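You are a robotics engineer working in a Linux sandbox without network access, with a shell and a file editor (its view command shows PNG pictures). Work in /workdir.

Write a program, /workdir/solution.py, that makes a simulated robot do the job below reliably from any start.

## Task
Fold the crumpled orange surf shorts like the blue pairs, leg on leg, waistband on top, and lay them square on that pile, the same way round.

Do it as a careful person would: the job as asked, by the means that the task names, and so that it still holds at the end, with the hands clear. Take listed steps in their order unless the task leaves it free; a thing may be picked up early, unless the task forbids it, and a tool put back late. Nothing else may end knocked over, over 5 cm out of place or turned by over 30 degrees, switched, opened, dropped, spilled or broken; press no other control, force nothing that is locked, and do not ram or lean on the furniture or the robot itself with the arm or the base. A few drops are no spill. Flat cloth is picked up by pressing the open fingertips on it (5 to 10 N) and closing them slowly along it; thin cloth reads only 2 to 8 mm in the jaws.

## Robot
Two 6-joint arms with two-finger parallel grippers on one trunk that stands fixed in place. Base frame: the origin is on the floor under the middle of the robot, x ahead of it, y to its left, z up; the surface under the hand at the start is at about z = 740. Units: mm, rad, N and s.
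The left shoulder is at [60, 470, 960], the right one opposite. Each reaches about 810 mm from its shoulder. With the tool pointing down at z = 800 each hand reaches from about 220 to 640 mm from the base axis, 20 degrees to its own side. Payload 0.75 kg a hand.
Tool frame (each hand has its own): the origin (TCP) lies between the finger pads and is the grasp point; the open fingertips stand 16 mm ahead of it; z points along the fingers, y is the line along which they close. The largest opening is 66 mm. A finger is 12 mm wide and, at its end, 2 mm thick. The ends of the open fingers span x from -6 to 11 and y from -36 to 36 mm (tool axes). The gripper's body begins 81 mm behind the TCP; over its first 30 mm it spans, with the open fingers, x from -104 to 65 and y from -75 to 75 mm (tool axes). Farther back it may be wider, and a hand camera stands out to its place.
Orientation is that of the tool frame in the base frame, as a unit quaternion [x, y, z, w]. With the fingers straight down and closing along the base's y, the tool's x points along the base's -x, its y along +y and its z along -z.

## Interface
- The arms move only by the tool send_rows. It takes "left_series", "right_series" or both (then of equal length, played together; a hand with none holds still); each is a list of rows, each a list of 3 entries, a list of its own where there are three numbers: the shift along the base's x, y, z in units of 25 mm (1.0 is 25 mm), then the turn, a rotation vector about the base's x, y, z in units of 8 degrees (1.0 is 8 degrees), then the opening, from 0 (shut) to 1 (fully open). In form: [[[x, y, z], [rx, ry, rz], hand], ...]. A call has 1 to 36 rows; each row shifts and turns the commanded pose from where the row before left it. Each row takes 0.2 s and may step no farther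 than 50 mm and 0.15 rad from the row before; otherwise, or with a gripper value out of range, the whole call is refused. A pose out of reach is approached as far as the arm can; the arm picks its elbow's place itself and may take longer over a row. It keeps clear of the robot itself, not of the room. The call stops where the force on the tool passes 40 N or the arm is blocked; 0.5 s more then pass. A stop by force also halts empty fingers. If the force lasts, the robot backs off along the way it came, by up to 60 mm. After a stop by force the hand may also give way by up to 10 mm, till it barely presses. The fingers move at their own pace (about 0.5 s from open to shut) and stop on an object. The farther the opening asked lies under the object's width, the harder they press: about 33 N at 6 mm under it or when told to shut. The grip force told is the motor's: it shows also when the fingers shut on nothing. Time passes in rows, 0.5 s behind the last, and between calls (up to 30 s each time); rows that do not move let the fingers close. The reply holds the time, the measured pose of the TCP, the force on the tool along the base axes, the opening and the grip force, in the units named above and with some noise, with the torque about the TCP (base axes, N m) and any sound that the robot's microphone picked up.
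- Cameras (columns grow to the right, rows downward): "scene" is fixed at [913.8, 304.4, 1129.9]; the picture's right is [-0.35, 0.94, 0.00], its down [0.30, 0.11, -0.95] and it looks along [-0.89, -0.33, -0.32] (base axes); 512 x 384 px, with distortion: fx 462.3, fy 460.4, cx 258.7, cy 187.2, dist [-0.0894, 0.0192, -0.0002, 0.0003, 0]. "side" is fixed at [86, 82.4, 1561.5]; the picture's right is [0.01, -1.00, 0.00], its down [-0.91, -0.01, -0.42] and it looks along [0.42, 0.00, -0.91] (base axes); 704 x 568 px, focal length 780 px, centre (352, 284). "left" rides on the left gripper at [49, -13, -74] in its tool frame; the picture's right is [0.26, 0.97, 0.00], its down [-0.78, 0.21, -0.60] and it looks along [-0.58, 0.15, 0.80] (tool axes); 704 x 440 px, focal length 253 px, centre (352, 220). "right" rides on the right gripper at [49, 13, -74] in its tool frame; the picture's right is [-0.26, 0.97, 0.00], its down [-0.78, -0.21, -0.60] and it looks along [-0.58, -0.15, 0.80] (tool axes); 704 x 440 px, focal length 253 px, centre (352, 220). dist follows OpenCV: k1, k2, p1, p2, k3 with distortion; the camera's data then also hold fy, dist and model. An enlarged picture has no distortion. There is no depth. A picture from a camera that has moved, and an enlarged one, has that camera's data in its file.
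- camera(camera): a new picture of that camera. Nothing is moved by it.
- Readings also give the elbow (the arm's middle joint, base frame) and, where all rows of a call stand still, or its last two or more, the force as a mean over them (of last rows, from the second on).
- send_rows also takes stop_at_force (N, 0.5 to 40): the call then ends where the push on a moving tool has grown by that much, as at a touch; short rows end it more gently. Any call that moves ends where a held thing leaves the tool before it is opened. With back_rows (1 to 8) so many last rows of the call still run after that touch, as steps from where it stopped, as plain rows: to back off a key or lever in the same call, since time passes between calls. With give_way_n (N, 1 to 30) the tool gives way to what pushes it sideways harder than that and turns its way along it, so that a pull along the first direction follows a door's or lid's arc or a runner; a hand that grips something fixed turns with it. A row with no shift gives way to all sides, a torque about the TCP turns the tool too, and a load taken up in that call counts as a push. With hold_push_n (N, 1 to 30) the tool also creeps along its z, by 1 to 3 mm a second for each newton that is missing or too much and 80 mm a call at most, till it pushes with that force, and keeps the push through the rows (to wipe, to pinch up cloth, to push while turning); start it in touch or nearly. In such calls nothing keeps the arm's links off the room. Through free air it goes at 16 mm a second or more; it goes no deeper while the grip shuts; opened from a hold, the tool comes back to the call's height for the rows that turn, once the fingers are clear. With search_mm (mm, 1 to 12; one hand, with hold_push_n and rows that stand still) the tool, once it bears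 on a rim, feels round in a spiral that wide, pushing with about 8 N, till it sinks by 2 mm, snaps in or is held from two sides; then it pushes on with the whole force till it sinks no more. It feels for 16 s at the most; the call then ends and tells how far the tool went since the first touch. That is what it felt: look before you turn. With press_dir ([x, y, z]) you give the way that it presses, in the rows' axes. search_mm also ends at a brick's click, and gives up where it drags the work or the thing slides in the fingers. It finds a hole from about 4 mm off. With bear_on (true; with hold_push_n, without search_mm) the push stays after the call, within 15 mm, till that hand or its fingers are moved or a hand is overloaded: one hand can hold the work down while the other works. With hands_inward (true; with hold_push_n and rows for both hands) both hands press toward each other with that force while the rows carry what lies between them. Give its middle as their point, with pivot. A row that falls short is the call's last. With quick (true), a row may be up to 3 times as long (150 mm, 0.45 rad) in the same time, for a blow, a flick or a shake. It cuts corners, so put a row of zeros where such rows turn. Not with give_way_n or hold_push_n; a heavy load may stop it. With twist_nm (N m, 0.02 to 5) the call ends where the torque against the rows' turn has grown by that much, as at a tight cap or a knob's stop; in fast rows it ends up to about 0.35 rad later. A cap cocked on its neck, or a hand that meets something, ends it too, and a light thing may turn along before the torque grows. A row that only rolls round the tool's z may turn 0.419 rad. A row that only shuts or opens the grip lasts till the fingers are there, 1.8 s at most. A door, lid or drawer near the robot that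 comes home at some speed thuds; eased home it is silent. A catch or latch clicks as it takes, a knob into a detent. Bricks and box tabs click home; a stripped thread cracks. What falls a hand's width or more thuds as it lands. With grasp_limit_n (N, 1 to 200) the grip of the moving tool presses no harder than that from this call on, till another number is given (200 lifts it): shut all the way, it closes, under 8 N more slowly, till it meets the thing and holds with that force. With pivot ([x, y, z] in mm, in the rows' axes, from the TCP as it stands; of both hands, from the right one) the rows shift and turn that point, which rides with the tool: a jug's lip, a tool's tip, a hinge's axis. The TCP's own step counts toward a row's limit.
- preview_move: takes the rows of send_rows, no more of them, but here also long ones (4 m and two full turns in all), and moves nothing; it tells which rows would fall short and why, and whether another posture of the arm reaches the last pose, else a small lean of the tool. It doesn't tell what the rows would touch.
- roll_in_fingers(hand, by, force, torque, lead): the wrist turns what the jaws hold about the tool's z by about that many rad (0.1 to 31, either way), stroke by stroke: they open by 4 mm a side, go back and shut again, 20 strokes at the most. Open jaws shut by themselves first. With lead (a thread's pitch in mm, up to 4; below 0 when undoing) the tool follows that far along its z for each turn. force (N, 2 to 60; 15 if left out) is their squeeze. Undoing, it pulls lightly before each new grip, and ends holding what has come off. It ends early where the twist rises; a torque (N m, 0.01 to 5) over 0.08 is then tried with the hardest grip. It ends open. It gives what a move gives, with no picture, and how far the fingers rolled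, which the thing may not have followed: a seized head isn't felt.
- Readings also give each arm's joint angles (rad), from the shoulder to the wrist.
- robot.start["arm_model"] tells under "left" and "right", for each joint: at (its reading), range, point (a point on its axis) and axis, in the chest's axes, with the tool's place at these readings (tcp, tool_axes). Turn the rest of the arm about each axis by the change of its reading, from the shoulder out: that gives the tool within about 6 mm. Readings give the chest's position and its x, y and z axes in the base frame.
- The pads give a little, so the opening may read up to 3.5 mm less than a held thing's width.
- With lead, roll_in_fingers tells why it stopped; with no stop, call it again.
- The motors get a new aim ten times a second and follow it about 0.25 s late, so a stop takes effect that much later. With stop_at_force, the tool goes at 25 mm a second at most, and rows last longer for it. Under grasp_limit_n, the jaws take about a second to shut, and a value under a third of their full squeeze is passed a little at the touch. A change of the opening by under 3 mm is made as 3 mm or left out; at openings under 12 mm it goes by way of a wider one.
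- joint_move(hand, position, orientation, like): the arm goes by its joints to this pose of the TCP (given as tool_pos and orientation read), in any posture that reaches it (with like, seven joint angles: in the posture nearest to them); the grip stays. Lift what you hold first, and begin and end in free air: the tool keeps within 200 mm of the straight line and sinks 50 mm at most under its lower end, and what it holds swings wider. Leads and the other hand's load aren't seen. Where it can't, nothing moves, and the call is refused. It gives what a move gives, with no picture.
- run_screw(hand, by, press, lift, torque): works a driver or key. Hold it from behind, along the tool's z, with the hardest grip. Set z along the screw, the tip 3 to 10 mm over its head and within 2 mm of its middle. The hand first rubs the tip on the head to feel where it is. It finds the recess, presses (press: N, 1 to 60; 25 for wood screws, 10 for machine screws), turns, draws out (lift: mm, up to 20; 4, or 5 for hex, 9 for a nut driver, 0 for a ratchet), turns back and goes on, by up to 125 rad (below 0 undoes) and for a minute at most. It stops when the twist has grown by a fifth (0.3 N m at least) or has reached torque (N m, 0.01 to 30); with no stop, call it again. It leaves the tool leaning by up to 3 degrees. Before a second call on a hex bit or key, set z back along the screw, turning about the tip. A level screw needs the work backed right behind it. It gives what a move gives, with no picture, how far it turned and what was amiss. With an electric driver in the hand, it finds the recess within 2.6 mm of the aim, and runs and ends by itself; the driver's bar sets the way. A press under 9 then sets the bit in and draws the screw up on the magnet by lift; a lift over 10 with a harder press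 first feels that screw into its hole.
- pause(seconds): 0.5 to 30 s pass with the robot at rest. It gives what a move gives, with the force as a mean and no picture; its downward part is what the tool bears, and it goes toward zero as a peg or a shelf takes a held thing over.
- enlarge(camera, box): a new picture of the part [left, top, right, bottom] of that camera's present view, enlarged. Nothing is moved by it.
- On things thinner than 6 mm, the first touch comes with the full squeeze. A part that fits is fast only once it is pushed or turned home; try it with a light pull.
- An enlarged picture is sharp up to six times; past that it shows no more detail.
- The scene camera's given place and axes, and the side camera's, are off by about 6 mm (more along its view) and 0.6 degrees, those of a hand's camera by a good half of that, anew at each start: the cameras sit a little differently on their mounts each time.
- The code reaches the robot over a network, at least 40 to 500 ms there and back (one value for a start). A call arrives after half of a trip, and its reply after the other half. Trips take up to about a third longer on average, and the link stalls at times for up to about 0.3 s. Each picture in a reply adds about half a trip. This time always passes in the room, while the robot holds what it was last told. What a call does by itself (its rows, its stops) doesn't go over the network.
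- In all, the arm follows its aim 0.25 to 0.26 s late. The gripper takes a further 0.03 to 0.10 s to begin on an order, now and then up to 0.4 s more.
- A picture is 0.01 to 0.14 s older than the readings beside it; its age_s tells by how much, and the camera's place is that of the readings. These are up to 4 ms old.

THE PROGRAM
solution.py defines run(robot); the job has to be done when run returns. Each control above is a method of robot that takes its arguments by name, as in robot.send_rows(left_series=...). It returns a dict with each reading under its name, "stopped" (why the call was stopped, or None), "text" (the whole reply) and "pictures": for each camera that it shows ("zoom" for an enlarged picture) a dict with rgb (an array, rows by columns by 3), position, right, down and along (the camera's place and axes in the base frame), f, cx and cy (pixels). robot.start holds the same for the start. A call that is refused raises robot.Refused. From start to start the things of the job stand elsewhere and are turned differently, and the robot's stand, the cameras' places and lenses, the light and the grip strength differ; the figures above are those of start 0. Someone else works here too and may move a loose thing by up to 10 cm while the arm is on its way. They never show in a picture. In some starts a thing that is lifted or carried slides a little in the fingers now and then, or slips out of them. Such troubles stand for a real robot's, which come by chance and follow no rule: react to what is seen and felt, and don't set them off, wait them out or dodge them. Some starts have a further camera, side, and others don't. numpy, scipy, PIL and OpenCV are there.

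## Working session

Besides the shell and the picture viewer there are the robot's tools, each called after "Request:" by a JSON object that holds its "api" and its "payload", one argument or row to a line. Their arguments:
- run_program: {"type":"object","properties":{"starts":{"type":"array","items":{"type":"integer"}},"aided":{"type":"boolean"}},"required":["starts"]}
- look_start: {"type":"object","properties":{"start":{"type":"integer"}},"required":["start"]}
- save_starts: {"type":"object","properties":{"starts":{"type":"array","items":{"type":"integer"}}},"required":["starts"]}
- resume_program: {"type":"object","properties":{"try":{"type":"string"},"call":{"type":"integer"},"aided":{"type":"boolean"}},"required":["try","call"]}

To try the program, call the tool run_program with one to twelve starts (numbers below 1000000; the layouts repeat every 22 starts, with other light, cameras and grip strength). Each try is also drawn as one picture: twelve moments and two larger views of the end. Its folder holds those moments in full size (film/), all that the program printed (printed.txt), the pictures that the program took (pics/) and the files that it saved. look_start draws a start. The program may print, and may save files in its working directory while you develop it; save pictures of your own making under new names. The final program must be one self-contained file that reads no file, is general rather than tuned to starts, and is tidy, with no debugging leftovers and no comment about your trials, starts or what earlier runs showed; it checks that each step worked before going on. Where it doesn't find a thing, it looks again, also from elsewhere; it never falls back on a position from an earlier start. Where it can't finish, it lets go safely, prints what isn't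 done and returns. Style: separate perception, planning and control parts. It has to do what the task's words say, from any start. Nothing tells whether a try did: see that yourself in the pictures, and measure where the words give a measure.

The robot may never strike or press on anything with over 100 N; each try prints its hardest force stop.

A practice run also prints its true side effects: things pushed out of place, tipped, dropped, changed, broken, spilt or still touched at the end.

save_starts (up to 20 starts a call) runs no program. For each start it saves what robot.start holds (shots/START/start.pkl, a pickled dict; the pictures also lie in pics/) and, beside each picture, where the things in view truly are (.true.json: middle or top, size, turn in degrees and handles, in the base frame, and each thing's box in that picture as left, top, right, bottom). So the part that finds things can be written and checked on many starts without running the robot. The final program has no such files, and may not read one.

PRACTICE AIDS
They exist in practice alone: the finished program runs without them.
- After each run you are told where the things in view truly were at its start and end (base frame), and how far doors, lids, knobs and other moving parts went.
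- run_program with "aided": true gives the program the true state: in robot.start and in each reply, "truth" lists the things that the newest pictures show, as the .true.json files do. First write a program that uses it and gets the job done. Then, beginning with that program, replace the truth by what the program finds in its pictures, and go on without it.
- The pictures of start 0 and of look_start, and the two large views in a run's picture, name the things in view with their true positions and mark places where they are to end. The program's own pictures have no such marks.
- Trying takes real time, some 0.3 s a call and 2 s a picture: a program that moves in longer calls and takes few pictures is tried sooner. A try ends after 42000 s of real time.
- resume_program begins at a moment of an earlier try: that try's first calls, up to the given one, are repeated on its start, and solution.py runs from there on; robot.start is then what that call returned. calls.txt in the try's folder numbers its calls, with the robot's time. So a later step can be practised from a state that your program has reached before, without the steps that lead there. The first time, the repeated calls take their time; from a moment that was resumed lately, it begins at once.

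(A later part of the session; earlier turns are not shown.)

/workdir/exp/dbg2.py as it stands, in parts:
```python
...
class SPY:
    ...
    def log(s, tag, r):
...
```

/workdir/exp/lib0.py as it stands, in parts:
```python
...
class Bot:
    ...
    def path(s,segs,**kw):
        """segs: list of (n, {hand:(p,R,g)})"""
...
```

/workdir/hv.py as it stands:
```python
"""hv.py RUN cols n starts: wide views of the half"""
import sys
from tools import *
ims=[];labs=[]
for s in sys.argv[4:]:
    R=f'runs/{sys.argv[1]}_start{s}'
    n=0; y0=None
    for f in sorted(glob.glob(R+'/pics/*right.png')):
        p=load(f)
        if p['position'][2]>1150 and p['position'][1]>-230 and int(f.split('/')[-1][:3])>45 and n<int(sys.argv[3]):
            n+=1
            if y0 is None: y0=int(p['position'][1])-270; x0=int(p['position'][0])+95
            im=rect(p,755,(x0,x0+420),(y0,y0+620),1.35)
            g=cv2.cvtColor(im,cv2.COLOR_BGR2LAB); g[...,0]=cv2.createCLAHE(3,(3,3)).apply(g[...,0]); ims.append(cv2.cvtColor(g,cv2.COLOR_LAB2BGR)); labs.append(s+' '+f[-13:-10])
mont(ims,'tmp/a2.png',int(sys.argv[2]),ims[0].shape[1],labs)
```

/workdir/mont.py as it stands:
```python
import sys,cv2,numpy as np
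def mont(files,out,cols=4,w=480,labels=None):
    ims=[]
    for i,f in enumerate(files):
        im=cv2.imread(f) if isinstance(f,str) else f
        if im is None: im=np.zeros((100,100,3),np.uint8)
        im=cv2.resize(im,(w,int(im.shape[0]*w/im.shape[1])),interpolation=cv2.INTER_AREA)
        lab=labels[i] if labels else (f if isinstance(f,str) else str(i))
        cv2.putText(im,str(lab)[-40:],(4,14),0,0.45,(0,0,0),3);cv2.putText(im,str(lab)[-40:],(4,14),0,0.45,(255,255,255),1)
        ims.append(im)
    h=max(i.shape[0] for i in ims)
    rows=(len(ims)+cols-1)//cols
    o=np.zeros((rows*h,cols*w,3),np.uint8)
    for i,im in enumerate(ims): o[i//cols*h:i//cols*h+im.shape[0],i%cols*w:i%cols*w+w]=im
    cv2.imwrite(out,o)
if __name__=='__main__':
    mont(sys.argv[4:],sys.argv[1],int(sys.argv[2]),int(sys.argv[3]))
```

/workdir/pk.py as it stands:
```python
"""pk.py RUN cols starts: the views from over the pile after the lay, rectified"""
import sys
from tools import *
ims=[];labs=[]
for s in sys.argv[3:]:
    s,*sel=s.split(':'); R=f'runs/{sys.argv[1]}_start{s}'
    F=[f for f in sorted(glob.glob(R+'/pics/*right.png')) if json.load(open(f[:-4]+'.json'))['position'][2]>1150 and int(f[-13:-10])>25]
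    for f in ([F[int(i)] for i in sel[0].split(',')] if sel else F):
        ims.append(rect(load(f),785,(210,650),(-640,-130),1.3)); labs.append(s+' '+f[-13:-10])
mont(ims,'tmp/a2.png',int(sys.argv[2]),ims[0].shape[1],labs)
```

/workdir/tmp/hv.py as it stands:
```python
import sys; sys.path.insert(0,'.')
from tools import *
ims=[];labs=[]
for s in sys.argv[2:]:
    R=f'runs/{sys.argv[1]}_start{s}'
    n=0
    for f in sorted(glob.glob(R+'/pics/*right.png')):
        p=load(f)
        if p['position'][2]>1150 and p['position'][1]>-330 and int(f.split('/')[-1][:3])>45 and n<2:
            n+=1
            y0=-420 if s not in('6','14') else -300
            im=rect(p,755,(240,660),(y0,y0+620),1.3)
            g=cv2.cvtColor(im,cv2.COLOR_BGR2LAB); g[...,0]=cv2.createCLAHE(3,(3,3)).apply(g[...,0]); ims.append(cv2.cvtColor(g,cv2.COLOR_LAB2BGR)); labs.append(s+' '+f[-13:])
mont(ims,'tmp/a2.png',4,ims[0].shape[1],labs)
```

```bash
cd /workdir; python - <<'E'
import json
for s in (1,19,7):
    L=[json.loads(l) for l in open(f'runs/037_start{s}/log.jsonl')]
    T=[d for d in L if d.get('truth')]
    for t in T[-1]['truth']: print(s,json.dumps(t)[:700])
E
python pk.py 037 3 1:-1 19:-1 9:-1 4:-1 15:-1 7:-1; ls runs/037_start19 runs/037_start19/film
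```

```text
1 {"name": "orange surf shorts", "centre": [425.0, -383.0, 783.0], "corners": [[304.0, -265.0, 793.0], [297.0, -523.0, 778.0], [585.0, -436.0, 777.0], [589.0, -274.0, 782.0]], "top_z": 816.0, "own_corners": [[466.0, -532.0, 773.0], [464.0, -534.0, 788.0], [585.0, -436.0, 777.0], [568.0, -440.0, 809.0]], "lies_open": 0.3, "neck": [581.0, -268.0, 806.0]}
19 {"name": "orange surf shorts", "centre": [414.0, -284.0, 783.0], "corners": [[304.0, -164.0, 797.0], [282.0, -422.0, 772.0], [576.0, -332.0, 779.0], [575.0, -159.0, 788.0]], "top_z": 817.0, "own_corners": [[438.0, -442.0, 783.0], [475.0, -428.0, 780.0], [576.0, -332.0, 779.0], [566.0, -337.0, 807.0]], "lies_open": 0.31, "neck": [570.0, -159.0, 803.0]}
7 {"name": "orange surf shorts", "centre": [400.0, -386.0, 781.0], "corners": [[255.0, -531.0, 776.0], [565.0, -440.0, 777.0], [574.0, -269.0, 788.0], [294.0, -254.0, 787.0]], "top_z": 817.0, "own_corners": [[389.0, -556.0, 785.0], [429.0, -542.0, 785.0], [565.0, -440.0, 777.0], [554.0, -443.0, 810.0]], "lies_open": 0.32, "neck": [570.0, -273.0, 802.0]}
runs/037_start19:
calls.txt
film
film.png
log.jsonl
pics
printed.txt
solution.py

runs/037_start19/film:
00_0s.png
01_11s.png
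02_24s.png
03_36s.png
04_46s.png
05_59s.png
06_78s.png
07_92s.png
08_104s.png
09_117s.png
10_133s.png
11_145s.png
```

View /workdir/tmp/a2.png

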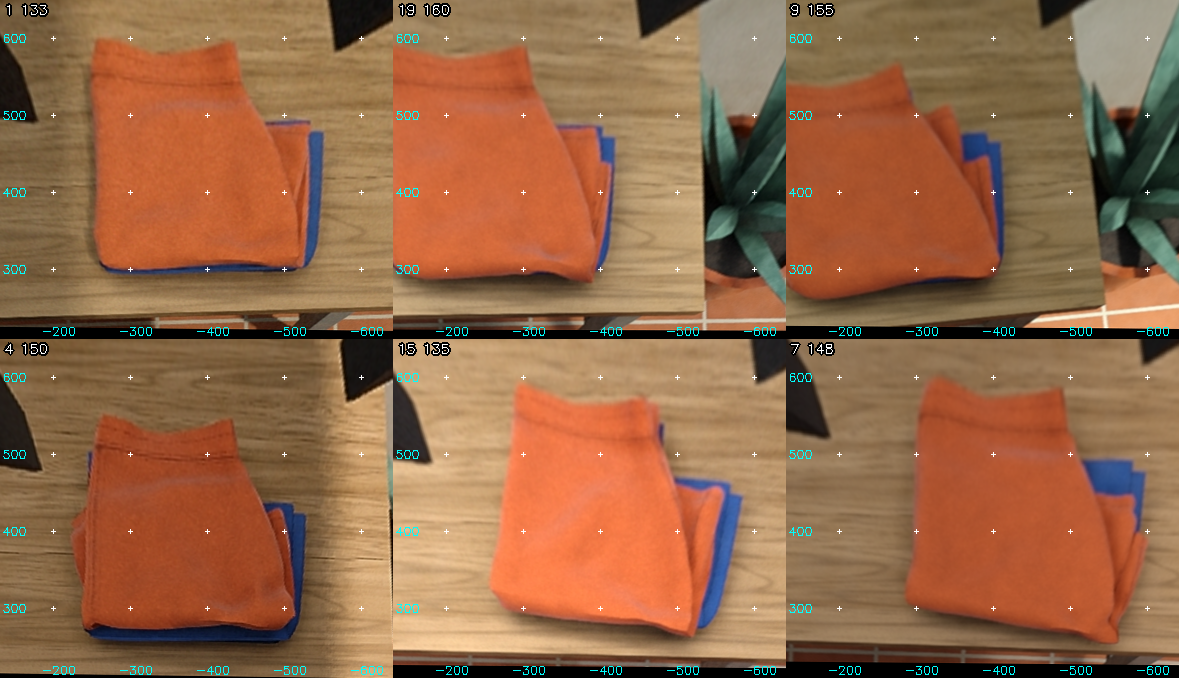

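View /workdir/runs/037_start19/film.png

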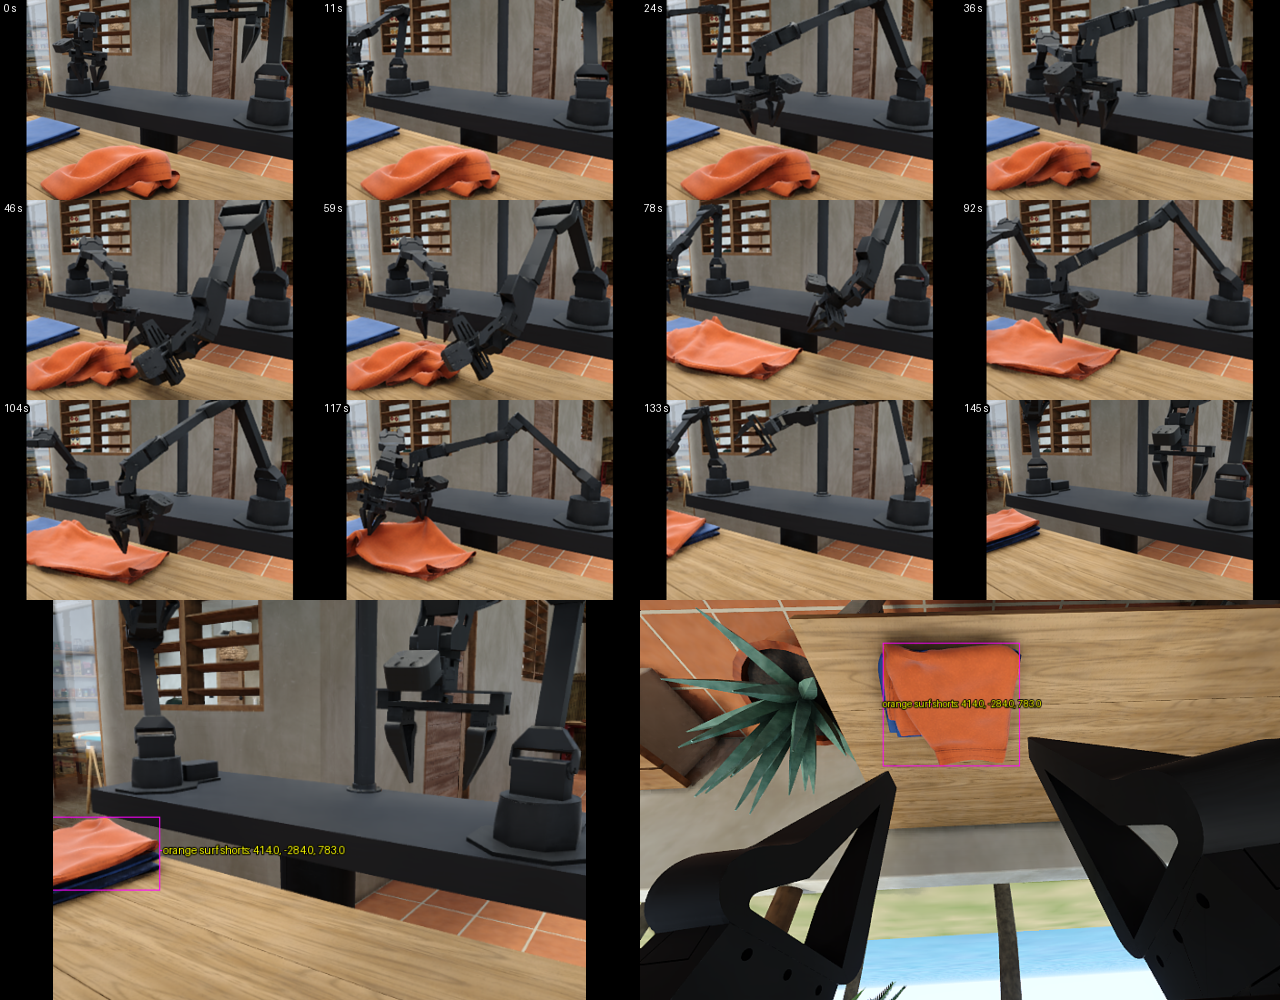

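```bash
cd /workdir; cat tmp/g11.py; python tmp/g11.py 'runs/03[4-7]_start*' | cut -c1-200; cat tmp/mid2.py | head -30; python tmp/mid2.py 'runs/037_start*' | cut -c1-220
```

```text
import sys; sys.path.insert(0,'.'); sys.path.insert(0,'exp')
from tools import *
import os,lib2
from scipy.spatial.transform import Rotation as Rot
def tip(d,h): return np.array(d[h+'_tool_pos'])+16*Rot.from_quat(d[h+'_orientation']).as_matrix()[:,2]
for R in sorted(sum([glob.glob(g) for g in sys.argv[1:]],[]),key=lambda r:(int(r.split('start')[1]),r)):
    if not os.path.exists(R+'/log.jsonl'): continue
    L=[json.loads(l) for l in open(R+'/log.jsonl')]
    L=[d for d in L if 'aim' in d and 'right_opening' in d]
    ks=[k for k,d in enumerate(L) if d['aim']['right'][6]==0]
    if not ks: continue
    k=ks[0]; d=L[k]; t=[x for e in L[:k] for x in e.get('truth',[]) if x['name'].startswith('orange')]
    if not t: continue
    t=t[-1]; c=np.array(t['own_corners']); ax=(c[1]-c[0])[:2]; ax/=np.linalg.norm(ax); fr=np.array([[ax[1],-ax[0]],ax]); A=Rot.from_quat(d['right_orientation']).as_matrix()
    print(R[5:].ljust(12),'tip',(fr@(tip(d,'right')-c[0])[:2]).round(),'z %.0f'%tip(d,'right')[2],'aim',np.round(d['aim']['right'][3:6]),'roll %.0f'%np.degrees(A[2,1]),'Fz %.0f'%d['right_force'][2],' '.join('%.1f/%.0f'%(e['right_opening'],e['right_grip_force']) for e in L[k:k+4] if e['aim']['right'][6]==0))
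034_start0   tip [-178.   14.] z 741 aim [15.  5. -6.] roll -0 Fz 6 4.0/33 3.8/33 3.8/32
036_start1   tip [-177.   39.] z 742 aim [-3. 10.  0.] roll 10 Fz 5 3.4/33 3.4/33 3.2/33
037_start1   tip [-177.   40.] z 742 aim [-3. 10.  0.] roll 10 Fz 7 3.4/33 3.4/33 3.2/33 3.2/33
036_start3   tip [-194.   44.] z 745 aim [ -0.   6. -13.] roll 1 Fz 5 3.6/8 3.4/7 3.4/7
034_start4   tip [-180.   19.] z 742 aim [-12.   0.   0.] roll 1 Fz 6 4.5/33 4.0/33 3.8/33
037_start4   tip [-179.   20.] z 742 aim [-12.   0.   0.] roll 1 Fz 5 4.0/20 3.8/33 3.5/32 3.5/33
034_start6   tip [-178.   32.] z 744 aim [17.  0.  0.] roll 1 Fz 7 3.8/33 3.8/33 3.8/33
036_start6   tip [-180.   33.] z 745 aim [17.  0.  0.] roll 1 Fz 7 3.8/32 3.8/33 3.8/33
037_start6   tip [-177.   31.] z 745 aim [17.  0.  0.] roll 1 Fz 8 5.2/33 4.2/33 3.8/33 3.8/33
034_start7   tip [-177.   33.] z 742 aim [12.  0.  0.] roll 1 Fz 5 6.2/23 5.9/22 5.4/20
036_start7   tip [-176.   33.] z 742 aim [12.  0.  0.] roll 1 Fz 5 6.2/20 6.0/19 5.1/33
037_start7   tip [-176.   33.] z 742 aim [12.  0.  0.] roll 1 Fz 6 6.4/22 5.9/21 5.3/33 5.3/33
034_start9   tip [-182.   36.] z 746 aim [19.  1. -1.] roll 1 Fz 7 3.1/32 2.9/32 2.9/32
036_start9   tip [-182.   36.] z 746 aim [20.  2. -1.] roll 1 Fz 4 3.1/32 3.1/32 3.1/31
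037_start9   tip [-179.   39.] z 746 aim [19.  3. -3.] roll 1 Fz 6 3.6/33 3.6/32 3.4/32 3.4/32
034_start11  tip [-187.   29.] z 741 aim [ -2.   5. -11.] roll 0 Fz 7 1.5/22 1.5/22 1.5/22
036_start11  tip [-188.   29.] z 740 aim [ -3.   5. -11.] roll 0 Fz 5 3.4/4 3.0/4 1.9/21
037_start11  tip [-186.   29.] z 741 aim [ -2.   5. -11.] roll 0 Fz 7 4.6/4 1.9/22 1.9/22 1.9/22
034_start13  tip [-174.   16.] z 744 aim [ 1.  0. -0.] roll 1 Fz 7 4.6/24 4.6/24 4.2/24
036_start13  tip [-175.   18.] z 744 aim [ 1.  0. -0.] roll 1 Fz 6 4.6/24 4.2/24 4.2/24
037_start13  tip [-174.   19.] z 743 aim [ 2.  0. -0.] roll 1 Fz 5 4.9/15 4.6/24 4.2/25 4.2/24
034_start14  tip [-176.   37.] z 741 aim [-2.  0. -0.] roll 0 Fz 5 5.3/20 5.3/20 5.0/18
036_start14  tip [-176.   40.] z 741 aim [-2.  0. -0.] roll 1 Fz 6 8.7/3 4.2/21 4.2/21
037_start14  tip [-177.   32.] z 741 aim [0. 0. 0.] roll 1 Fz 5 5.3/20 5.3/20 5.0/19 5.0/18
034_start15  tip [-174.   34.] z 741 aim [ 9.  0. -0.] roll 1 Fz 6 6.2/10 4.8/22 4.4/22
036_start15  tip [-174.   33.] z 741 aim [ 9.  0. -0.] roll 0 Fz 5 6.8/14 6.4/14 5.2/22
037_start15  tip [-174.   35.] z 742 aim [ 9.  1. -2.] roll 1 Fz 7 6.0/16 5.6/16 5.4/15 5.4/14
034_start18  tip [-180.   35.] z 744 aim [4. 0. 0.] roll 1 Fz 7 4.3/33 4.3/33 3.9/33
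036_start18  tip [-181.   35.] z 745 aim [4. 0. 0.] roll 1 Fz 9 6.6/15 3.9/33 3.9/33
037_start18  tip [-179.   34.] z 744 aim [4. 0. 0.] roll 1 Fz 8 3.9/33 3.9/33 3.9/32 3.9/33
034_start19  tip [-180.   43.] z 747 aim [17.  4. -4.] roll 1 Fz 9 6.3/9 5.2/21 4.6/21
036_start19  tip [-180.   42.] z 747 aim [17.  4. -4.] roll 1 Fz 8 10.5/20 4.8/21 5.0/21
037_start19  tip [-179.   43.] z 747 aim [17.  4. -4.] roll 1 Fz 9 8.4/12 4.6/5 4.8/5 4.8/5
034_start21  tip [-179.   40.] z 741 aim [-9.  1. -2.] roll 1 Fz 5 4.3/20 4.0/33 3.6/33
036_start21  tip [-178.   37.] z 741 aim [-8.  1. -2.] roll 0 Fz 3 3.6/33 3.6/33 3.2/33
037_start21  tip [-180.   36.] z 741 aim [-8.  0.  0.] roll 0 Fz 4 4.7/33 4.7/33 4.3/33 4.3/33
import sys; sys.path.insert(0,'.')
from tools import *
import os,re
from scipy.spatial.transform import Rotation as Rot
def tip(d,h): return np.array(d[h+'_tool_pos'])+16*Rot.from_quat(d[h+'_orientation']).as_matrix()[:,2]
rows=[]
for R in sorted(glob.glob(sys.argv[1])):
    if not os.path.exists(R+'/log.jsonl'): continue
    L=[json.loads(l) for l in open(R+'/log.jsonl')]
    ks=[k for k,d in enumerate(L) if 'aim' in d and abs(d['aim']['left'][3]+45)<1 and abs(d['aim']['right'][3]-85)<1 and 'time' in d]
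    if not ks: continue
    d=L[ks[0]]
    tr=[x for e in L[ks[0]:ks[0]+2] for x in e.get('truth',[]) if x['name'].startswith('orange')]
    if not tr: continue
    o=np.array(tr[-1]['own_corners']); a=d['aim']['right']; blue=[x for e in L for x in e.get('truth',[]) if 'blue' in x['name']][0]
    gap=d['aim']['left'][1]+18-(blue['centre'][1]+158); n=np.array(tr[-1]['neck'])
    rows.append((d['right_force'][1]-d['left_force'][1],R[5:],gap,d['aim']['left'][1]-a[1],tip(d,'left')[1]-tip(d,'right')[1],d['right_opening'],d['left_opening'],o[:2,0].mean()-n[0],n[1]-o[:2,1].mean(),o[2:,0].mean()-n[0],n[1]-tip(d,'right')[1]))
for r in sorted(rows): print('F %.0f %s gap %.0f span %.0f actual %.0f open %.1f %.1f | O out %.0f down %.0f W %.0f | N-R %.0f'%r)
F 2 037_start1 gap 488 span 388 actual 393 open 3.2 3.2 | O out 212 down 444 W 166 | N-R 424
F 2 037_start4 gap 486 span 352 actual 355 open 3.5 4.0 | O out 213 down 423 W 172 | N-R 386
F 3 037_start18 gap 495 span 364 actual 370 open 3.5 3.5 | O out 152 down 445 W 167 | N-R 408
F 3 037_start7 gap 485 span 352 actual 359 open 5.3 4.2 | O out 204 down 452 W 164 | N-R 406
F 4 037_start15 gap 487 span 366 actual 370 open 5.2 3.2 | O out 196 down 431 W 168 | N-R 391
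F 4 037_start19 gap 353 span 377 actual 381 open 4.6 6.1 | O out 242 down 438 W 174 | N-R 415
F 4 037_start9 gap 352 span 367 actual 371 open 3.1 3.6 | O out 206 down 400 W 166 | N-R 397
F 4 037_start11 gap 490 span 398 actual 404 open 1.9 5.3 | O out 190 down 355 W 144 | N-R 419
F 5 037_start13 gap 341 span 358 actual 362 open 4.2 4.2 | O out 164 down 410 W 167 | N-R 402
F 5 037_start14 gap 490 span 342 actual 349 open 5.0 4.5 | O out 166 down 431 W 162 | N-R 388
F 5 037_start6 gap 493 span 376 actual 379 open 3.8 4.5 | O out 190 down 454 W 166 | N-R 415
F 6 037_start21 gap 343 span 320 actual 322 open 4.3 5.0 | O out 144 down 281 W 116 | N-R 352
```

```bash
cd /workdir; python hv.py 037 3 2 11 21 18 14 13 6 1; python -c "
import cv2; im=cv2.imread('/workdir/tmp/a2.png'); print(im.shape); cv2.imwrite('/workdir/tmp/a2.png',cv2.resize(im,None,fx=.62,fy=.62,interpolation=cv2.INTER_AREA))"
```

```text
(1248, 1380, 3)
```

View /workdir/tmp/a2.png

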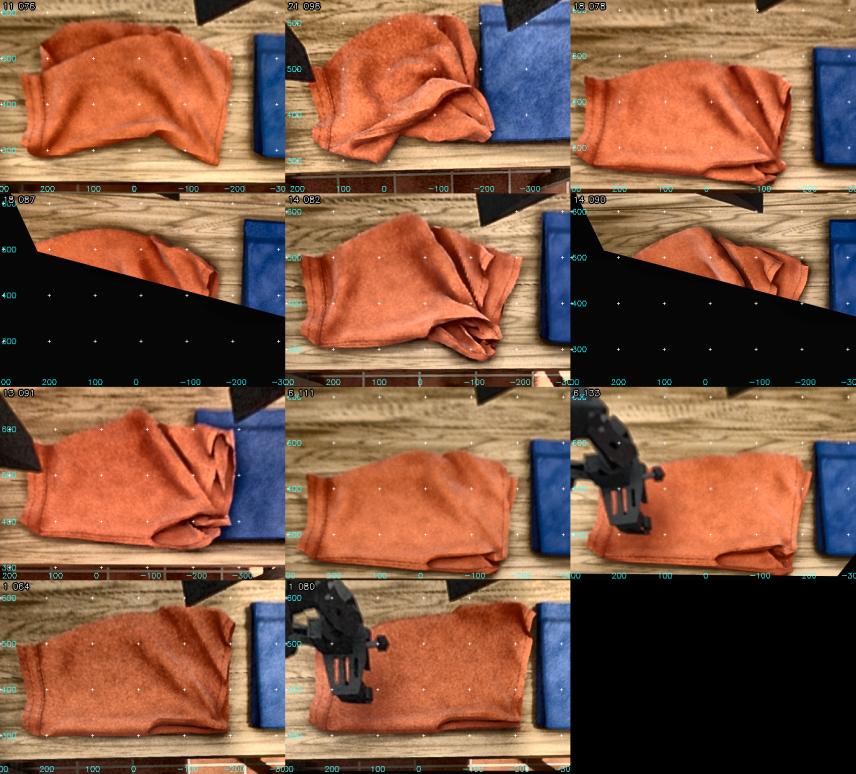

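```bash
cd /workdir; cat > tmp/hp.py <<'E'
import sys; sys.path.insert(0,'.')
from tools import *
import os
from scipy.spatial.transform import Rotation as Rot
def tip(d,h): return np.array(d[h+'_tool_pos'])+16*Rot.from_quat(d[h+'_orientation']).as_matrix()[:,2]
for R in sorted(sum([glob.glob(g) for g in sys.argv[1:]],[]),key=lambda r:(int(r.split('start')[1]),r)):
    if not os.path.exists(R+'/log.jsonl'): continue
    L=[json.loads(l) for l in open(R+'/log.jsonl')]
    L=[d for d in L if 'aim' in d and 'right_opening' in d]
    ks=[k for k,d in enumerate(L) if k and d['aim']['right'][6]==0 and L[k-1]['aim']['right'][6]>.7 and L[k-1]['aim']['left'][6]>.5]
    for k in ks:
        d=L[k]; A=Rot.from_quat(d['right_orientation']).as_matrix()
        print(R[5:].ljust(12),'aim',np.round(d['aim']['right'][:6]),'tip',tip(d,'right').round(),'roll %.0f'%np.degrees(A[2,1]),'F',np.round(d['right_force']),'T',d['right_ft_torque'],' '.join('%.1f'%(e['right_opening']) for e in L[k:k+5] if e['aim']['right'][6]==0))
E
python tmp/hp.py 'runs/03[4-7]_start*' | sed 's/  */ /g'; grep -h -o 'half t.*side [0-9]*' runs/03[67]_start*/printed.txt | awk '{print $NF}' | tr '\n' ' '
```

```text
034_start0 aim [ 524. -232. 723. 0. 0. -0.] tip [ 528. -218. 745.] roll 2 F [-1. 3. 16.] T [0.07, -0.14, -0.01] 8.2 6.9 6.9 6.9 6.9
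037_start1 aim [529. -50. 723. 0. 12. -11.] tip [530. -37. 747.] roll 2 F [-4. -0. 17.] T [0.14, -0.01, 0.11] 9.2 9.2 7.4 7.0 7.0
036_start3 aim [519. -91. 723. 0. 3. -3.] tip [519. -78. 746.] roll 3 F [-2. 0. 15.] T [-0.04, 0.04, 0.06] 5.9 5.0
036_start3 aim [566. -86. 720. 0. 14. -11.] tip [567. -68. 748.] roll 3 F [ 0. 4. 15.] T [0.06, 0.01, 0.01] 8.7 7.3 7.3 7.3 7.3
034_start4 aim [ 485. -102. 723. 0. 0. -0.] tip [487. -94. 744.] roll 2 F [ 1. 2. 16.] T [-0.1, 0.02, 0.09] 8.0 7.2 7.0 7.2 7.2
037_start4 aim [519. -30. 723. 0. 14. -14.] tip [516. -21. 743.] roll 2 F [ 2. 4. 11.] T [-0.07, 0.03, 0.06] 7.5 7.5 7.0 6.8 6.5
034_start6 aim [481. -62. 723. 0. 0. -0.] tip [477. -48. 746.] roll 3 F [-3. 0. 16.] T [-0.01, 0.0, 0.05] 8.0 6.6 6.6 6.6 6.6
037_start6 aim [498. -24. 723. 0. 11. -11.] tip [493. -7. 744.] roll 2 F [-0. 4. 13.] T [0.06, 0.0, 0.08] 7.0 3.1
037_start6 aim [526. -49. 720. 0. 12. -11.] tip [521. -29. 744.] roll 3 F [-5. -1. 13.] T [0.07, -0.1, 0.04] 4.2 3.8 3.8 3.8 3.8
034_start7 aim [ 510. -180. 723. 0. 0. -0.] tip [ 519. -183. 742.] roll 1 F [-2. -5. 18.] T [0.0, -0.03, 0.04] 4.6 4.5
034_start7 aim [ 523. -203. 720. 0. 0. -0.] tip [ 530. -197. 743.] roll 2 F [-0. -0. 18.] T [0.11, -0.02, 0.05] 9.5 6.7 6.7 6.7 6.7
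037_start7 aim [521. -35. 723. 0. 13. -12.] tip [526. -25. 748.] roll 2 F [ 4. 6. 15.] T [0.0, 0.18, -0.02] 6.9 6.7 6.6 6.0 6.0
034_start9 aim [517. -53. 723. 0. 10. -9.] tip [518. -42. 748.] roll 2 F [-0. 3. 14.] T [-0.02, 0.02, 0.08] 7.3 6.9 6.7 6.3 6.3
037_start9 aim [535. -26. 723. 0. 20. -19.] tip [533. -12. 750.] roll 2 F [-3. 1. 14.] T [0.02, -0.07, 0.08] 10.7 8.0 8.0 7.8 7.8
034_start13 aim [ 591. -176. 723. 0. 7. -4.] tip [ 591. -161. 745.] roll 2 F [-7. -1. 15.] T [0.14, 0.08, -0.01] 6.1 3.4
034_start13 aim [ 582. -189. 720. 0. 4. -2.] tip [ 588. -179. 744.] roll 2 F [ 0. 1. 16.] T [0.02, 0.04, -0.03] 8.0 3.4
034_start13 aim [ 582. -188. 717. 0. 4. -2.] tip [ 589. -178. 744.] roll 3 F [ 3. 3. 18.] T [-0.03, 0.15, -0.06] 8.7 8.7 8.4 7.2 7.2
034_start14 aim [ 484. -108. 723. 0. 0. -0.] tip [ 488. -104. 743.] roll 2 F [ 0. 0. 16.] T [0.07, 0.15, -0.02] 8.1 7.6 7.3 7.3 7.3
034_start15 aim [ 493. -195. 723. 0. 0. -0.] tip [ 501. -195. 744.] roll 2 F [ 0. -1. 16.] T [0.0, 0.0, 0.14] 8.0 7.0 7.0 6.8 6.8
037_start15 aim [538. -47. 723. 0. 15. -13.] tip [543. -37. 748.] roll 3 F [ 3. 4. 14.] T [0.01, 0.07, 0.08] 12.2 12.0 10.4 6.2 6.2
034_start18 aim [ 505. -225. 723. 0. 0. -0.] tip [ 506. -205. 745.] roll 2 F [-5. 3. 17.] T [0.04, 0.1, 0.03] 7.8 6.6 6.6 5.1 5.1
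034_start19 aim [ 509. -102. 723. 0. 0. -0.] tip [510. -90. 746.] roll 2 F [-3. -1. 15.] T [0.02, 0.02, 0.04] 7.6 6.7 6.5 6.3 6.3
037_start19 aim [528. -37. 723. 0. 16. -15.] tip [525. -17. 750.] roll 3 F [ 0. 6. 14.] T [0.03, 0.07, 0.01] 10.5 10.5 8.2 7.8 7.8
034_start21 aim [ 512. -105. 723. 0. 0. -0.] tip [ 518. -103. 741.] roll 2 F [ 3. 2. 14.] T [0.09, 0.08, 0.0] 4.0 4.0
034_start21 aim [ 536. -118. 720. 0. 3. -2.] tip [ 543. -116. 742.] roll 2 F [-5. -5. 17.] T [0.05, 0.07, 0.02] 4.0 4.0
034_start21 aim [ 542. -121. 717. 0. 3. -2.] tip [ 548. -117. 744.] roll 2 F [ 0. 1. 18.] T [0.03, 0.11, -0.01] 4.0 4.0
466 478 464 490 408 473 473 485 478 488 463 484 439 456 456 474 424 478 466 480 452 477 
```

```bash
cd /workdir; ls -t exp | head -40; ls *.md *.txt 2>/dev/null; grep -n -i 'edge' exp/*.py | cut -c1-170 | head -40
```

```text
dbg2.py
v1.py
j13.py
j12.py
j11.py
j10b.py
j10.py
j9.py
dbg.py
j8.py
j7.py
j6.py
j5.py
j4.py
j3.py
j2.py
j1.py
e8.py
e7.py
e6.py
e5.py
lib2.py
e4.py
e3.py
lib1.py
lib0.py
exp/dbg.py:68:    st = dict(key=a.reading['left_tool_pos'] + a.reading['right_tool_pos'], time=a.reading['time'], name=name, blue=spy.blue, tr=spy.tr, arms={k: getattr(a,
exp/e5.py:42:def edge_pt(c,bis,sign,depth,op,along=20):
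exp/e5.py:48:    w,hw,nw=edge_pt(*W,side,depth,op,along); o,ho,no=edge_pt(*O,-side,depth,op,along)
exp/e5.py:61:    hw,ho=take(b,Wa,Oa,-1,depth,op); _,tw,nw=edge_pt(*Wb,1,depth,op); _,to,no=edge_pt(*Ob,-1,depth,op)
exp/e7.py:7:def cloth(pic,edge):
exp/e7.py:10:    m=(im[...,1]<.56*im[...,0])&(im[...,0]>50)&(GX>edge+8)
exp/e7.py:27:def r1(b,f,a,edge,ym):
exp/e7.py:29:    grab(b,G,cam=True); t=lambda x,z:two([edge+x,ym,z],90,398,-10,85)
exp/e7.py:32:def cross(b,pic,edge,tech):
exp/e7.py:33:    x,y=cloth(pic,edge); x0=np.percentile(x,2); top=y[(x>x0+50)&(x<x0+140)].max()-3; k=top-258; s=x[np.abs(y-k)<4]; C=np.array([s.min(),k,0]); H=np.array([s.
exp/e7.py:55:    b.blue=b.blue or {'centre':[436,-410,764]}; edge=b.blue['centre'][0]-181
exp/e7.py:56:    pic=r1(b,f,a,edge,max(20,b.blue['centre'][1]+158+228)); pairing(b)
exp/e7.py:57:    place(b,cross(b,pic,edge,k%3),k%4)
exp/j1.py:27:def edge_point(view, guess, facing):
exp/j1.py:28:    """Where the cloth's edge crosses the line through the guess along that heading."""
exp/j1.py:34:def centre_grasp(edge):
exp/j1.py:35:    pose = Pose(LEFT, at_height(edge + [12, 0, 0], 731), 90, opening=.7).level()
exp/j1.py:37:        seen = edge_point(view, edge, 180); NOTE['C'] = seen
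exp/j1.py:41:def hip_grasp(edge):
exp/j1.py:42:    pose = Pose(RIGHT, at_height(edge - [22, 0, 0], 731), 92).level(); out = heading(pose.yaw - 90)
exp/j1.py:43:    pose = pose.but(tip=at_height(edge - 22 * out, 731))
exp/j1.py:45:        seen = edge_point(view, edge, 0); NOTE['H'] = seen
exp/j10.py:28:def edge_point(view, guess, facing):
exp/j10.py:29:    """Where the cloth's edge crosses the line through the guess along that heading."""
exp/j10.py:35:def centre_grasp(edge):
exp/j10.py:36:    pose = Pose(LEFT, at_height(edge + [12, 0, 0], 731), 90, opening=.7).level()
exp/j10.py:38:        seen = edge_point(view, edge, 180); NOTE['C'] = seen
exp/j10.py:42:def hip_grasp(edge):
exp/j10.py:43:    pose = Pose(RIGHT, at_height(edge - [V['inset'], 0, 0], V['press']), 0).level()
exp/j10.py:45:        seen = edge_point(view, edge, 0); NOTE['H'] = seen
exp/j10.py:64:        s.pile = Pile(*found); a.table_edge = s.pile.near[0] - 60; s.over = pile_view(s.pile); a.move((1, s.over), quick=True); v = a.look(RIGHT); pile = fi
exp/j10.py:68:        s.table_turn = s.view.turn_onto([h.hems, h.waist], found); s.view = View(s.first, a.mount[LEFT], s.table_turn, a.table_edge); h = s.heap = Heap(foun
exp/j10.py:149:                else: seen = edge_point(view, at_height(p, 783), facing)
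exp/j10b.py:28:def edge_point(view, guess, facing):
exp/j10b.py:29:    """Where the cloth's edge crosses the line through the guess along that heading."""
exp/j10b.py:35:def centre_grasp(edge):
exp/j10b.py:36:    pose = Pose(LEFT, at_height(edge + [12, 0, 0], 731), 90, opening=.7).level()
exp/j10b.py:38:        seen = edge_point(view, edge, 180); NOTE['C'] = seen
exp/j10b.py:42:def hip_grasp(edge):
exp/j10b.py:43:    pose = Pose(RIGHT, at_height(edge - [V['inset'], 0, 0], V['press']), 0).level()
```

```bash
cd /workdir; for f in exp/j[1-9].py exp/j1[0-3].py; do echo "== $f $(stat -c %y $f | cut -c6-16)"; grep -A3 'def hip_grasp' $f | cut -c1-230; done; sed -n 32,42p exp/e7.py | cut -c1-330; ls runs | cut -d_ -f1 | uniq -c | tr '\n' ' '
```

```text
== exp/j1.py 12-28 17:11
def hip_grasp(edge):
    pose = Pose(RIGHT, at_height(edge - [22, 0, 0], 731), 92).level(); out = heading(pose.yaw - 90)
    pose = pose.but(tip=at_height(edge - 22 * out, 731))
    def correct(view):
== exp/j2.py 12-28 17:35
def hip_grasp(edge):
    pose = Pose(RIGHT, at_height(edge - [22, 0, 0], 731), 92).level(); out = heading(pose.yaw - 90)
    pose = pose.but(tip=at_height(edge - 22 * out, 731))
    def correct(view):
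== exp/j3.py 12-28 17:54
def hip_grasp(edge):
    pose = Pose(RIGHT, at_height(edge - [22, 0, 0], 731), 92).level(); out = heading(pose.yaw - 90)
    pose = pose.but(tip=at_height(edge - 22 * out, 731))
    def correct(view):
== exp/j4.py 12-28 18:18
def hip_grasp(edge):
    pose = Pose(RIGHT, at_height(edge - [22, 0, 0], 731), 92).level(); out = heading(pose.yaw - 90)
    pose = pose.but(tip=at_height(edge - 22 * out, 731))
    def correct(view):
== exp/j5.py 12-28 19:26
def hip_grasp(edge):
    pose = Pose(RIGHT, at_height(edge - [22, 0, 0], 731), 92).level(); out = heading(pose.yaw - 90)
    pose = pose.but(tip=at_height(edge - 22 * out, 731))
    def correct(view):
== exp/j6.py 12-28 20:37
def hip_grasp(edge):
    pose = Pose(RIGHT, at_height(edge - [22, 0, 0], 731), 92).level(); out = heading(pose.yaw - 90)
    pose = pose.but(tip=at_height(edge - 22 * out, 731))
    def correct(view):
== exp/j7.py 12-28 21:58
def hip_grasp(edge, kind):
    roll, z, inset, rake, _, _ = PINCHES[kind]
    pose = Pose(RIGHT, at_height(edge - [inset, 0, 0], z), 92).level(roll); out = heading(pose.yaw - 90)
    pose = pose.but(tip=at_height(edge - inset * out, z))
== exp/j8.py 12-28 23:15
def hip_grasp(edge):
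    pose = Pose(RIGHT, at_height(edge - [V['inset'], 0, 0], V['press']), 0).level()
    def correct(view):
        seen = edge_point(view, edge, 0); NOTE['H'] = seen
== exp/j9.py 12-29 00:45
def hip_grasp(edge):
    pose = Pose(RIGHT, at_height(edge - [V['inset'], 0, 0], V['press']), 0).level()
    def correct(view):
        seen = edge_point(view, edge, 0); NOTE['H'] = seen
== exp/j10.py 12-29 02:07
def hip_grasp(edge):
    pose = Pose(RIGHT, at_height(edge - [V['inset'], 0, 0], V['press']), 0).level()
    def correct(view):
        seen = edge_point(view, edge, 0); NOTE['H'] = seen
== exp/j11.py 12-29 04:33
def hip_grasp(edge):
    pose = Pose(RIGHT, at_height(edge - [V['inset'], 0, 0], V['press']), 0).level()
    def correct(view):
        seen = edge_point(view, edge, 0); NOTE['H'] = seen
== exp/j12.py 12-29 05:35
def hip_grasp(edge):
    pose = Pose(RIGHT, at_height(edge - [V['inset'], 0, 0], V['press']), 0).level()
    def correct(view):
        seen = edge_point(view, edge, 0); NOTE['H'] = seen
== exp/j13.py 12-29 06:39
def hip_grasp(edge):
    pose = Pose(RIGHT, at_height(edge - [V['inset'], 0, 0], V['press']), 0).level()
    def correct(view):
        seen = edge_point(view, edge, 0); NOTE['H'] = seen
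def cross(b,pic,edge,tech):
    x,y=cloth(pic,edge); x0=np.percentile(x,2); top=y[(x>x0+50)&(x<x0+140)].max()-3; k=top-258; s=x[np.abs(y-k)<4]; C=np.array([s.min(),k,0]); H=np.array([s.max(),k,0]); print('fold',C[:2],H[:2],end='; ')
    def hip(tech):
        q=level(Rr,P(H-[22,0,0],730),92,590); d=hd(q[3]-90); q[:2]=(H-d*22)[:2]; return dict(q=q,shift=d*[0,-24,18][tech])
    grab(b,{L:dict(q=level(L,P(C+[12,0,0],730),90),op=.7),Rr:hip(tech)},cam=True)
    if b.last['right_opening']<5:
        g=hip((tech+1)%3); b.path([(2,{Rr:b.rel(Rr,[0,0,4],.7)}),(2,{Rr:b.rel(Rr,[0,0,40],1)})],'open',reach=596); g['q'][2]-=6; grab(b,{Rr:g},go=False,tag='again')
    return H[0]-C[0]
def place(b,width,mode):
    d=width-42; yr=b.q[Rr][3]-90; m=(b.q[L][:3]+b.q[Rr][:3])/2; c=np.array(b.blue['centre'])+[-139+10,158-16,0]
    r=np.linalg.norm((c-SH[L])[:2]); c[:2]=SH[L][:2]+(c-SH[L])[:2]*min(1,766/r)
      1 004       1 005       4 006      12 007      12 008      12 009      12 010      12 011       1 012      12 013      12 014      12 015       1 016      12 017      12 018      12 019      12 020      12 021      12 022       1 023       1 024       1 025       1 026       1 027       1 028       1 029       1 030       1 031      12 032      12 033      12 034      12 036      12 037 
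```

```bash
cd /workdir; grep -n 'PINCHES *=' -A3 exp/j7.py | cut -c1-330; for f in j8 j9 j10 j10b j11 j12 j13; do echo "== $f"; grep -n "inset *=\|'inset':" exp/$f.py | cut -c1-420; done; for r in 019 020 021 022 032 033; do echo "== $r"; cat runs/${r}_start*/printed.txt | grep -o 'variant[^;]*;\|pinch[^;]*;\|lifted[^;]*;\|up [^;]*;' | tr '\n' ' ' | cut -c1-1500; echo; done
```

```text
42:PINCHES = dict(A=(0, 731, 22, 30, 0, 6), B=(6, 731, 22, 30, 0, 6), C=(0, 720, 22, 30, 0, 6), D=(0, 729, 48, 15, 0, 6), E=(12, 729, 22, 30, 20, 6), F=(3, 726, 22, 33, 0, 14))
43-def hip_grasp(edge, kind):
44-    roll, z, inset, rake, _, _ = PINCHES[kind]
45-    pose = Pose(RIGHT, at_height(edge - [inset, 0, 0], z), 92).level(roll); out = heading(pose.yaw - 90)
== j8
172:    return dict(neck=(5, 19, 24.5), lvl=26, rake=(0, 14), u=262, span=422, drag=(415, 100, 737), inset=[22, 34][k % 2], du=[0, 22][k // 2 % 2], press=[728, 722, 725][k // 4], slack=6, hz=830, tz=[800, 815][(k + k // 2) % 2], free=55, wide=[235, 255, 275][k % 3])
== j9
174:    return dict(neck=(5, 19, 24.5), lvl=26, rake=(0, 14), u=240, span=422, drag=(415, 100, 737), inset=56, du=40, press=718, slack=15, hz=830, tz=805, free=55, wide=255)
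== j10
178:    return dict(neck=(5, 19, 24.5), lvl=26, rake=(0, 14), u=240, span=422, drag=(415, 100, 737), inset=56, du=40, press=718, slack=15, hz=830, tz=805, free=55, wide=255)
== j10b
181:    return dict(neck=(5, 19, 24.5), lvl=26, rake=(0, 14), u=240, span=422, drag=(415, 100, 737), inset=56, du=40, press=718, slack=15, hz=830, tz=805, free=55, wide=255)
== j11
188:    return dict(neck=(5, 19, 24.5), lvl=26, rake=(0, 14), u=245, span=422, drag=(415, 100, 737), inset=42, du=[42, 55][k // 2 % 2], press=718, slack=18, hz=830, tz=805, free=52, ryaw=[45, 85, 45][k // 4], pull=[10, 35][k % 2], shift=8, skew=-2)
== j12
258:    return dict(neck=(5, 19, 24.5), lvl=26, rake=(0, 14), u=237, hw=272, span=422, drag=(415, 100, 737), inset=42, press=718, slack=18, tz=805, yr=-320, twice=k % 3 == 2, smooth=(55, 135, 729), direct=k % 2, free=[52, 45][k % 2], end=(28, 242), n=8)
== j13
278:    return dict(neck=(5, 19, 24.5), lvl=26, rake=(0, 14), u=252, hw=299, span=422, drag=(415, 100, 737), inset=[42, 54][k // 2 % 2], press=718, slack=18, tz=805, gap=[335, 465, 335][k % 3], pull=[0, 60, 60][k % 3], way=30, wz=[733, 726][k // 6],
== 019
variant 0; variant 6; variant 7; variant 8; variant 9; variant 10; variant 11; variant 1; variant 2; variant 3; variant 4; variant 5; 

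== 020
variant 0; variant 6; variant 7; variant 8; variant 9; variant 10; variant 11; variant 1; variant 2; variant 3; variant 4; variant 5; 

== 021
variant 0; variant 6; variant 7; variant 8; variant 9; variant 10; variant 11; variant 1; variant 2; variant 3; variant 4; variant 5; 

== 022
variant 0; up 68.4 [3.4, 7.7]; variant 6; up 72.7 [3.8, 6.8]; variant 7; variant 8; up 67.9 [6.9, 6.4]; variant 9; up 56.9 [3.4, 3.6]; variant 10; up 86.8 [3.7, 7.8]; variant 11; up 83.8 [4.3, 3.9]; variant 1; up 57.4 [3.4, 7.0]; variant 2; up 71.2 [7.2, 8.4]; variant 3; up 80.0 [2.1, 4.5]; variant 4; up 69.2 [4.2, 7.9]; variant 5; up 57.1 [4.1, 7.1]; 

== 032
variant 3; up 43.5 [4.1, 4.5]; up 64.3 [3.2, 6.5]; variant 7; up 58.2 [4.6, 5.3]; up 80.0 [2.3, 4.6]; variant 8; up 60.5 [4.5, 5.3]; up 82.6 [2.2, 6.7]; variant 2; up 37.6 [3.2, 7.0]; up 57.8 [3.6, 8.4]; variant 9; up 51.1 [6.3, 4.2]; up 72.7 [4.2, 6.5]; variant 4; up 72.0 [4.8, 4.9]; up 97.2 [10.8, 6.2]; variant 10; up 52.7 [4.3, 4.7]; up 73.5 [3.6, 7.9]; variant 11; up 53.9 [4.0, 4.0]; up 74.0 [5.4, 4.3]; variant 5; up 62.7 [6.8, 4.5]; variant 1; up 59.9 [4.5, 3.8]; up 86.2 [15.4, 20.6]; variant 0; up 53.4 [4.8, 5.3]; up 75.3 [3.3, 7.6]; variant 6; up 57.4 [3.8, 3.8]; up 80.8 [3.4, 7.1]; 

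== 033
variant 9; up 52.2 [3.7, 4.2]; up 84.2 [3.5, 8.3]; variant 11; up 44.8 [4.2, 3.0]; up 82.2 [4.2, 6.8]; variant 0; up 62.6 [4.9, 4.9]; up 92.8 [2.3, 6.1]; variant 1; up 66.0 [4.2, 5.3]; up 96.8 [6.2, 6.4]; variant 2; up 41.4 [3.2, 6.4]; up 77.3 [3.6, 6.8]; variant 5; up 65.6 [3.9, 4.7]; up 105.7 [3.5, 6.6]; variant 6; up 50.9 [6.3, 4.0]; up 79.6 [6.5, 7.6]; variant 10; up 61.6 [5.0, 3.6]; up 91.0 [3.2, 3.2]; up 105.1 [3.2, 4.3]; variant 7; up 64.0 [3.8, 3.8]; up 97.3 [6.8, 6.8]; variant 4; up 66.2 [3.8, 3.8]; up 99.3 [3.8, 3.8]; up 115.7 [3.8, 8.8]; variant 3; up 55.1 [4.8, 5.7]; up 88.2 [5.0, 8.1]; variant 8; up 61.9 [3.6, 3.4]; up 102.4 [3.6, 4.8]; 
```

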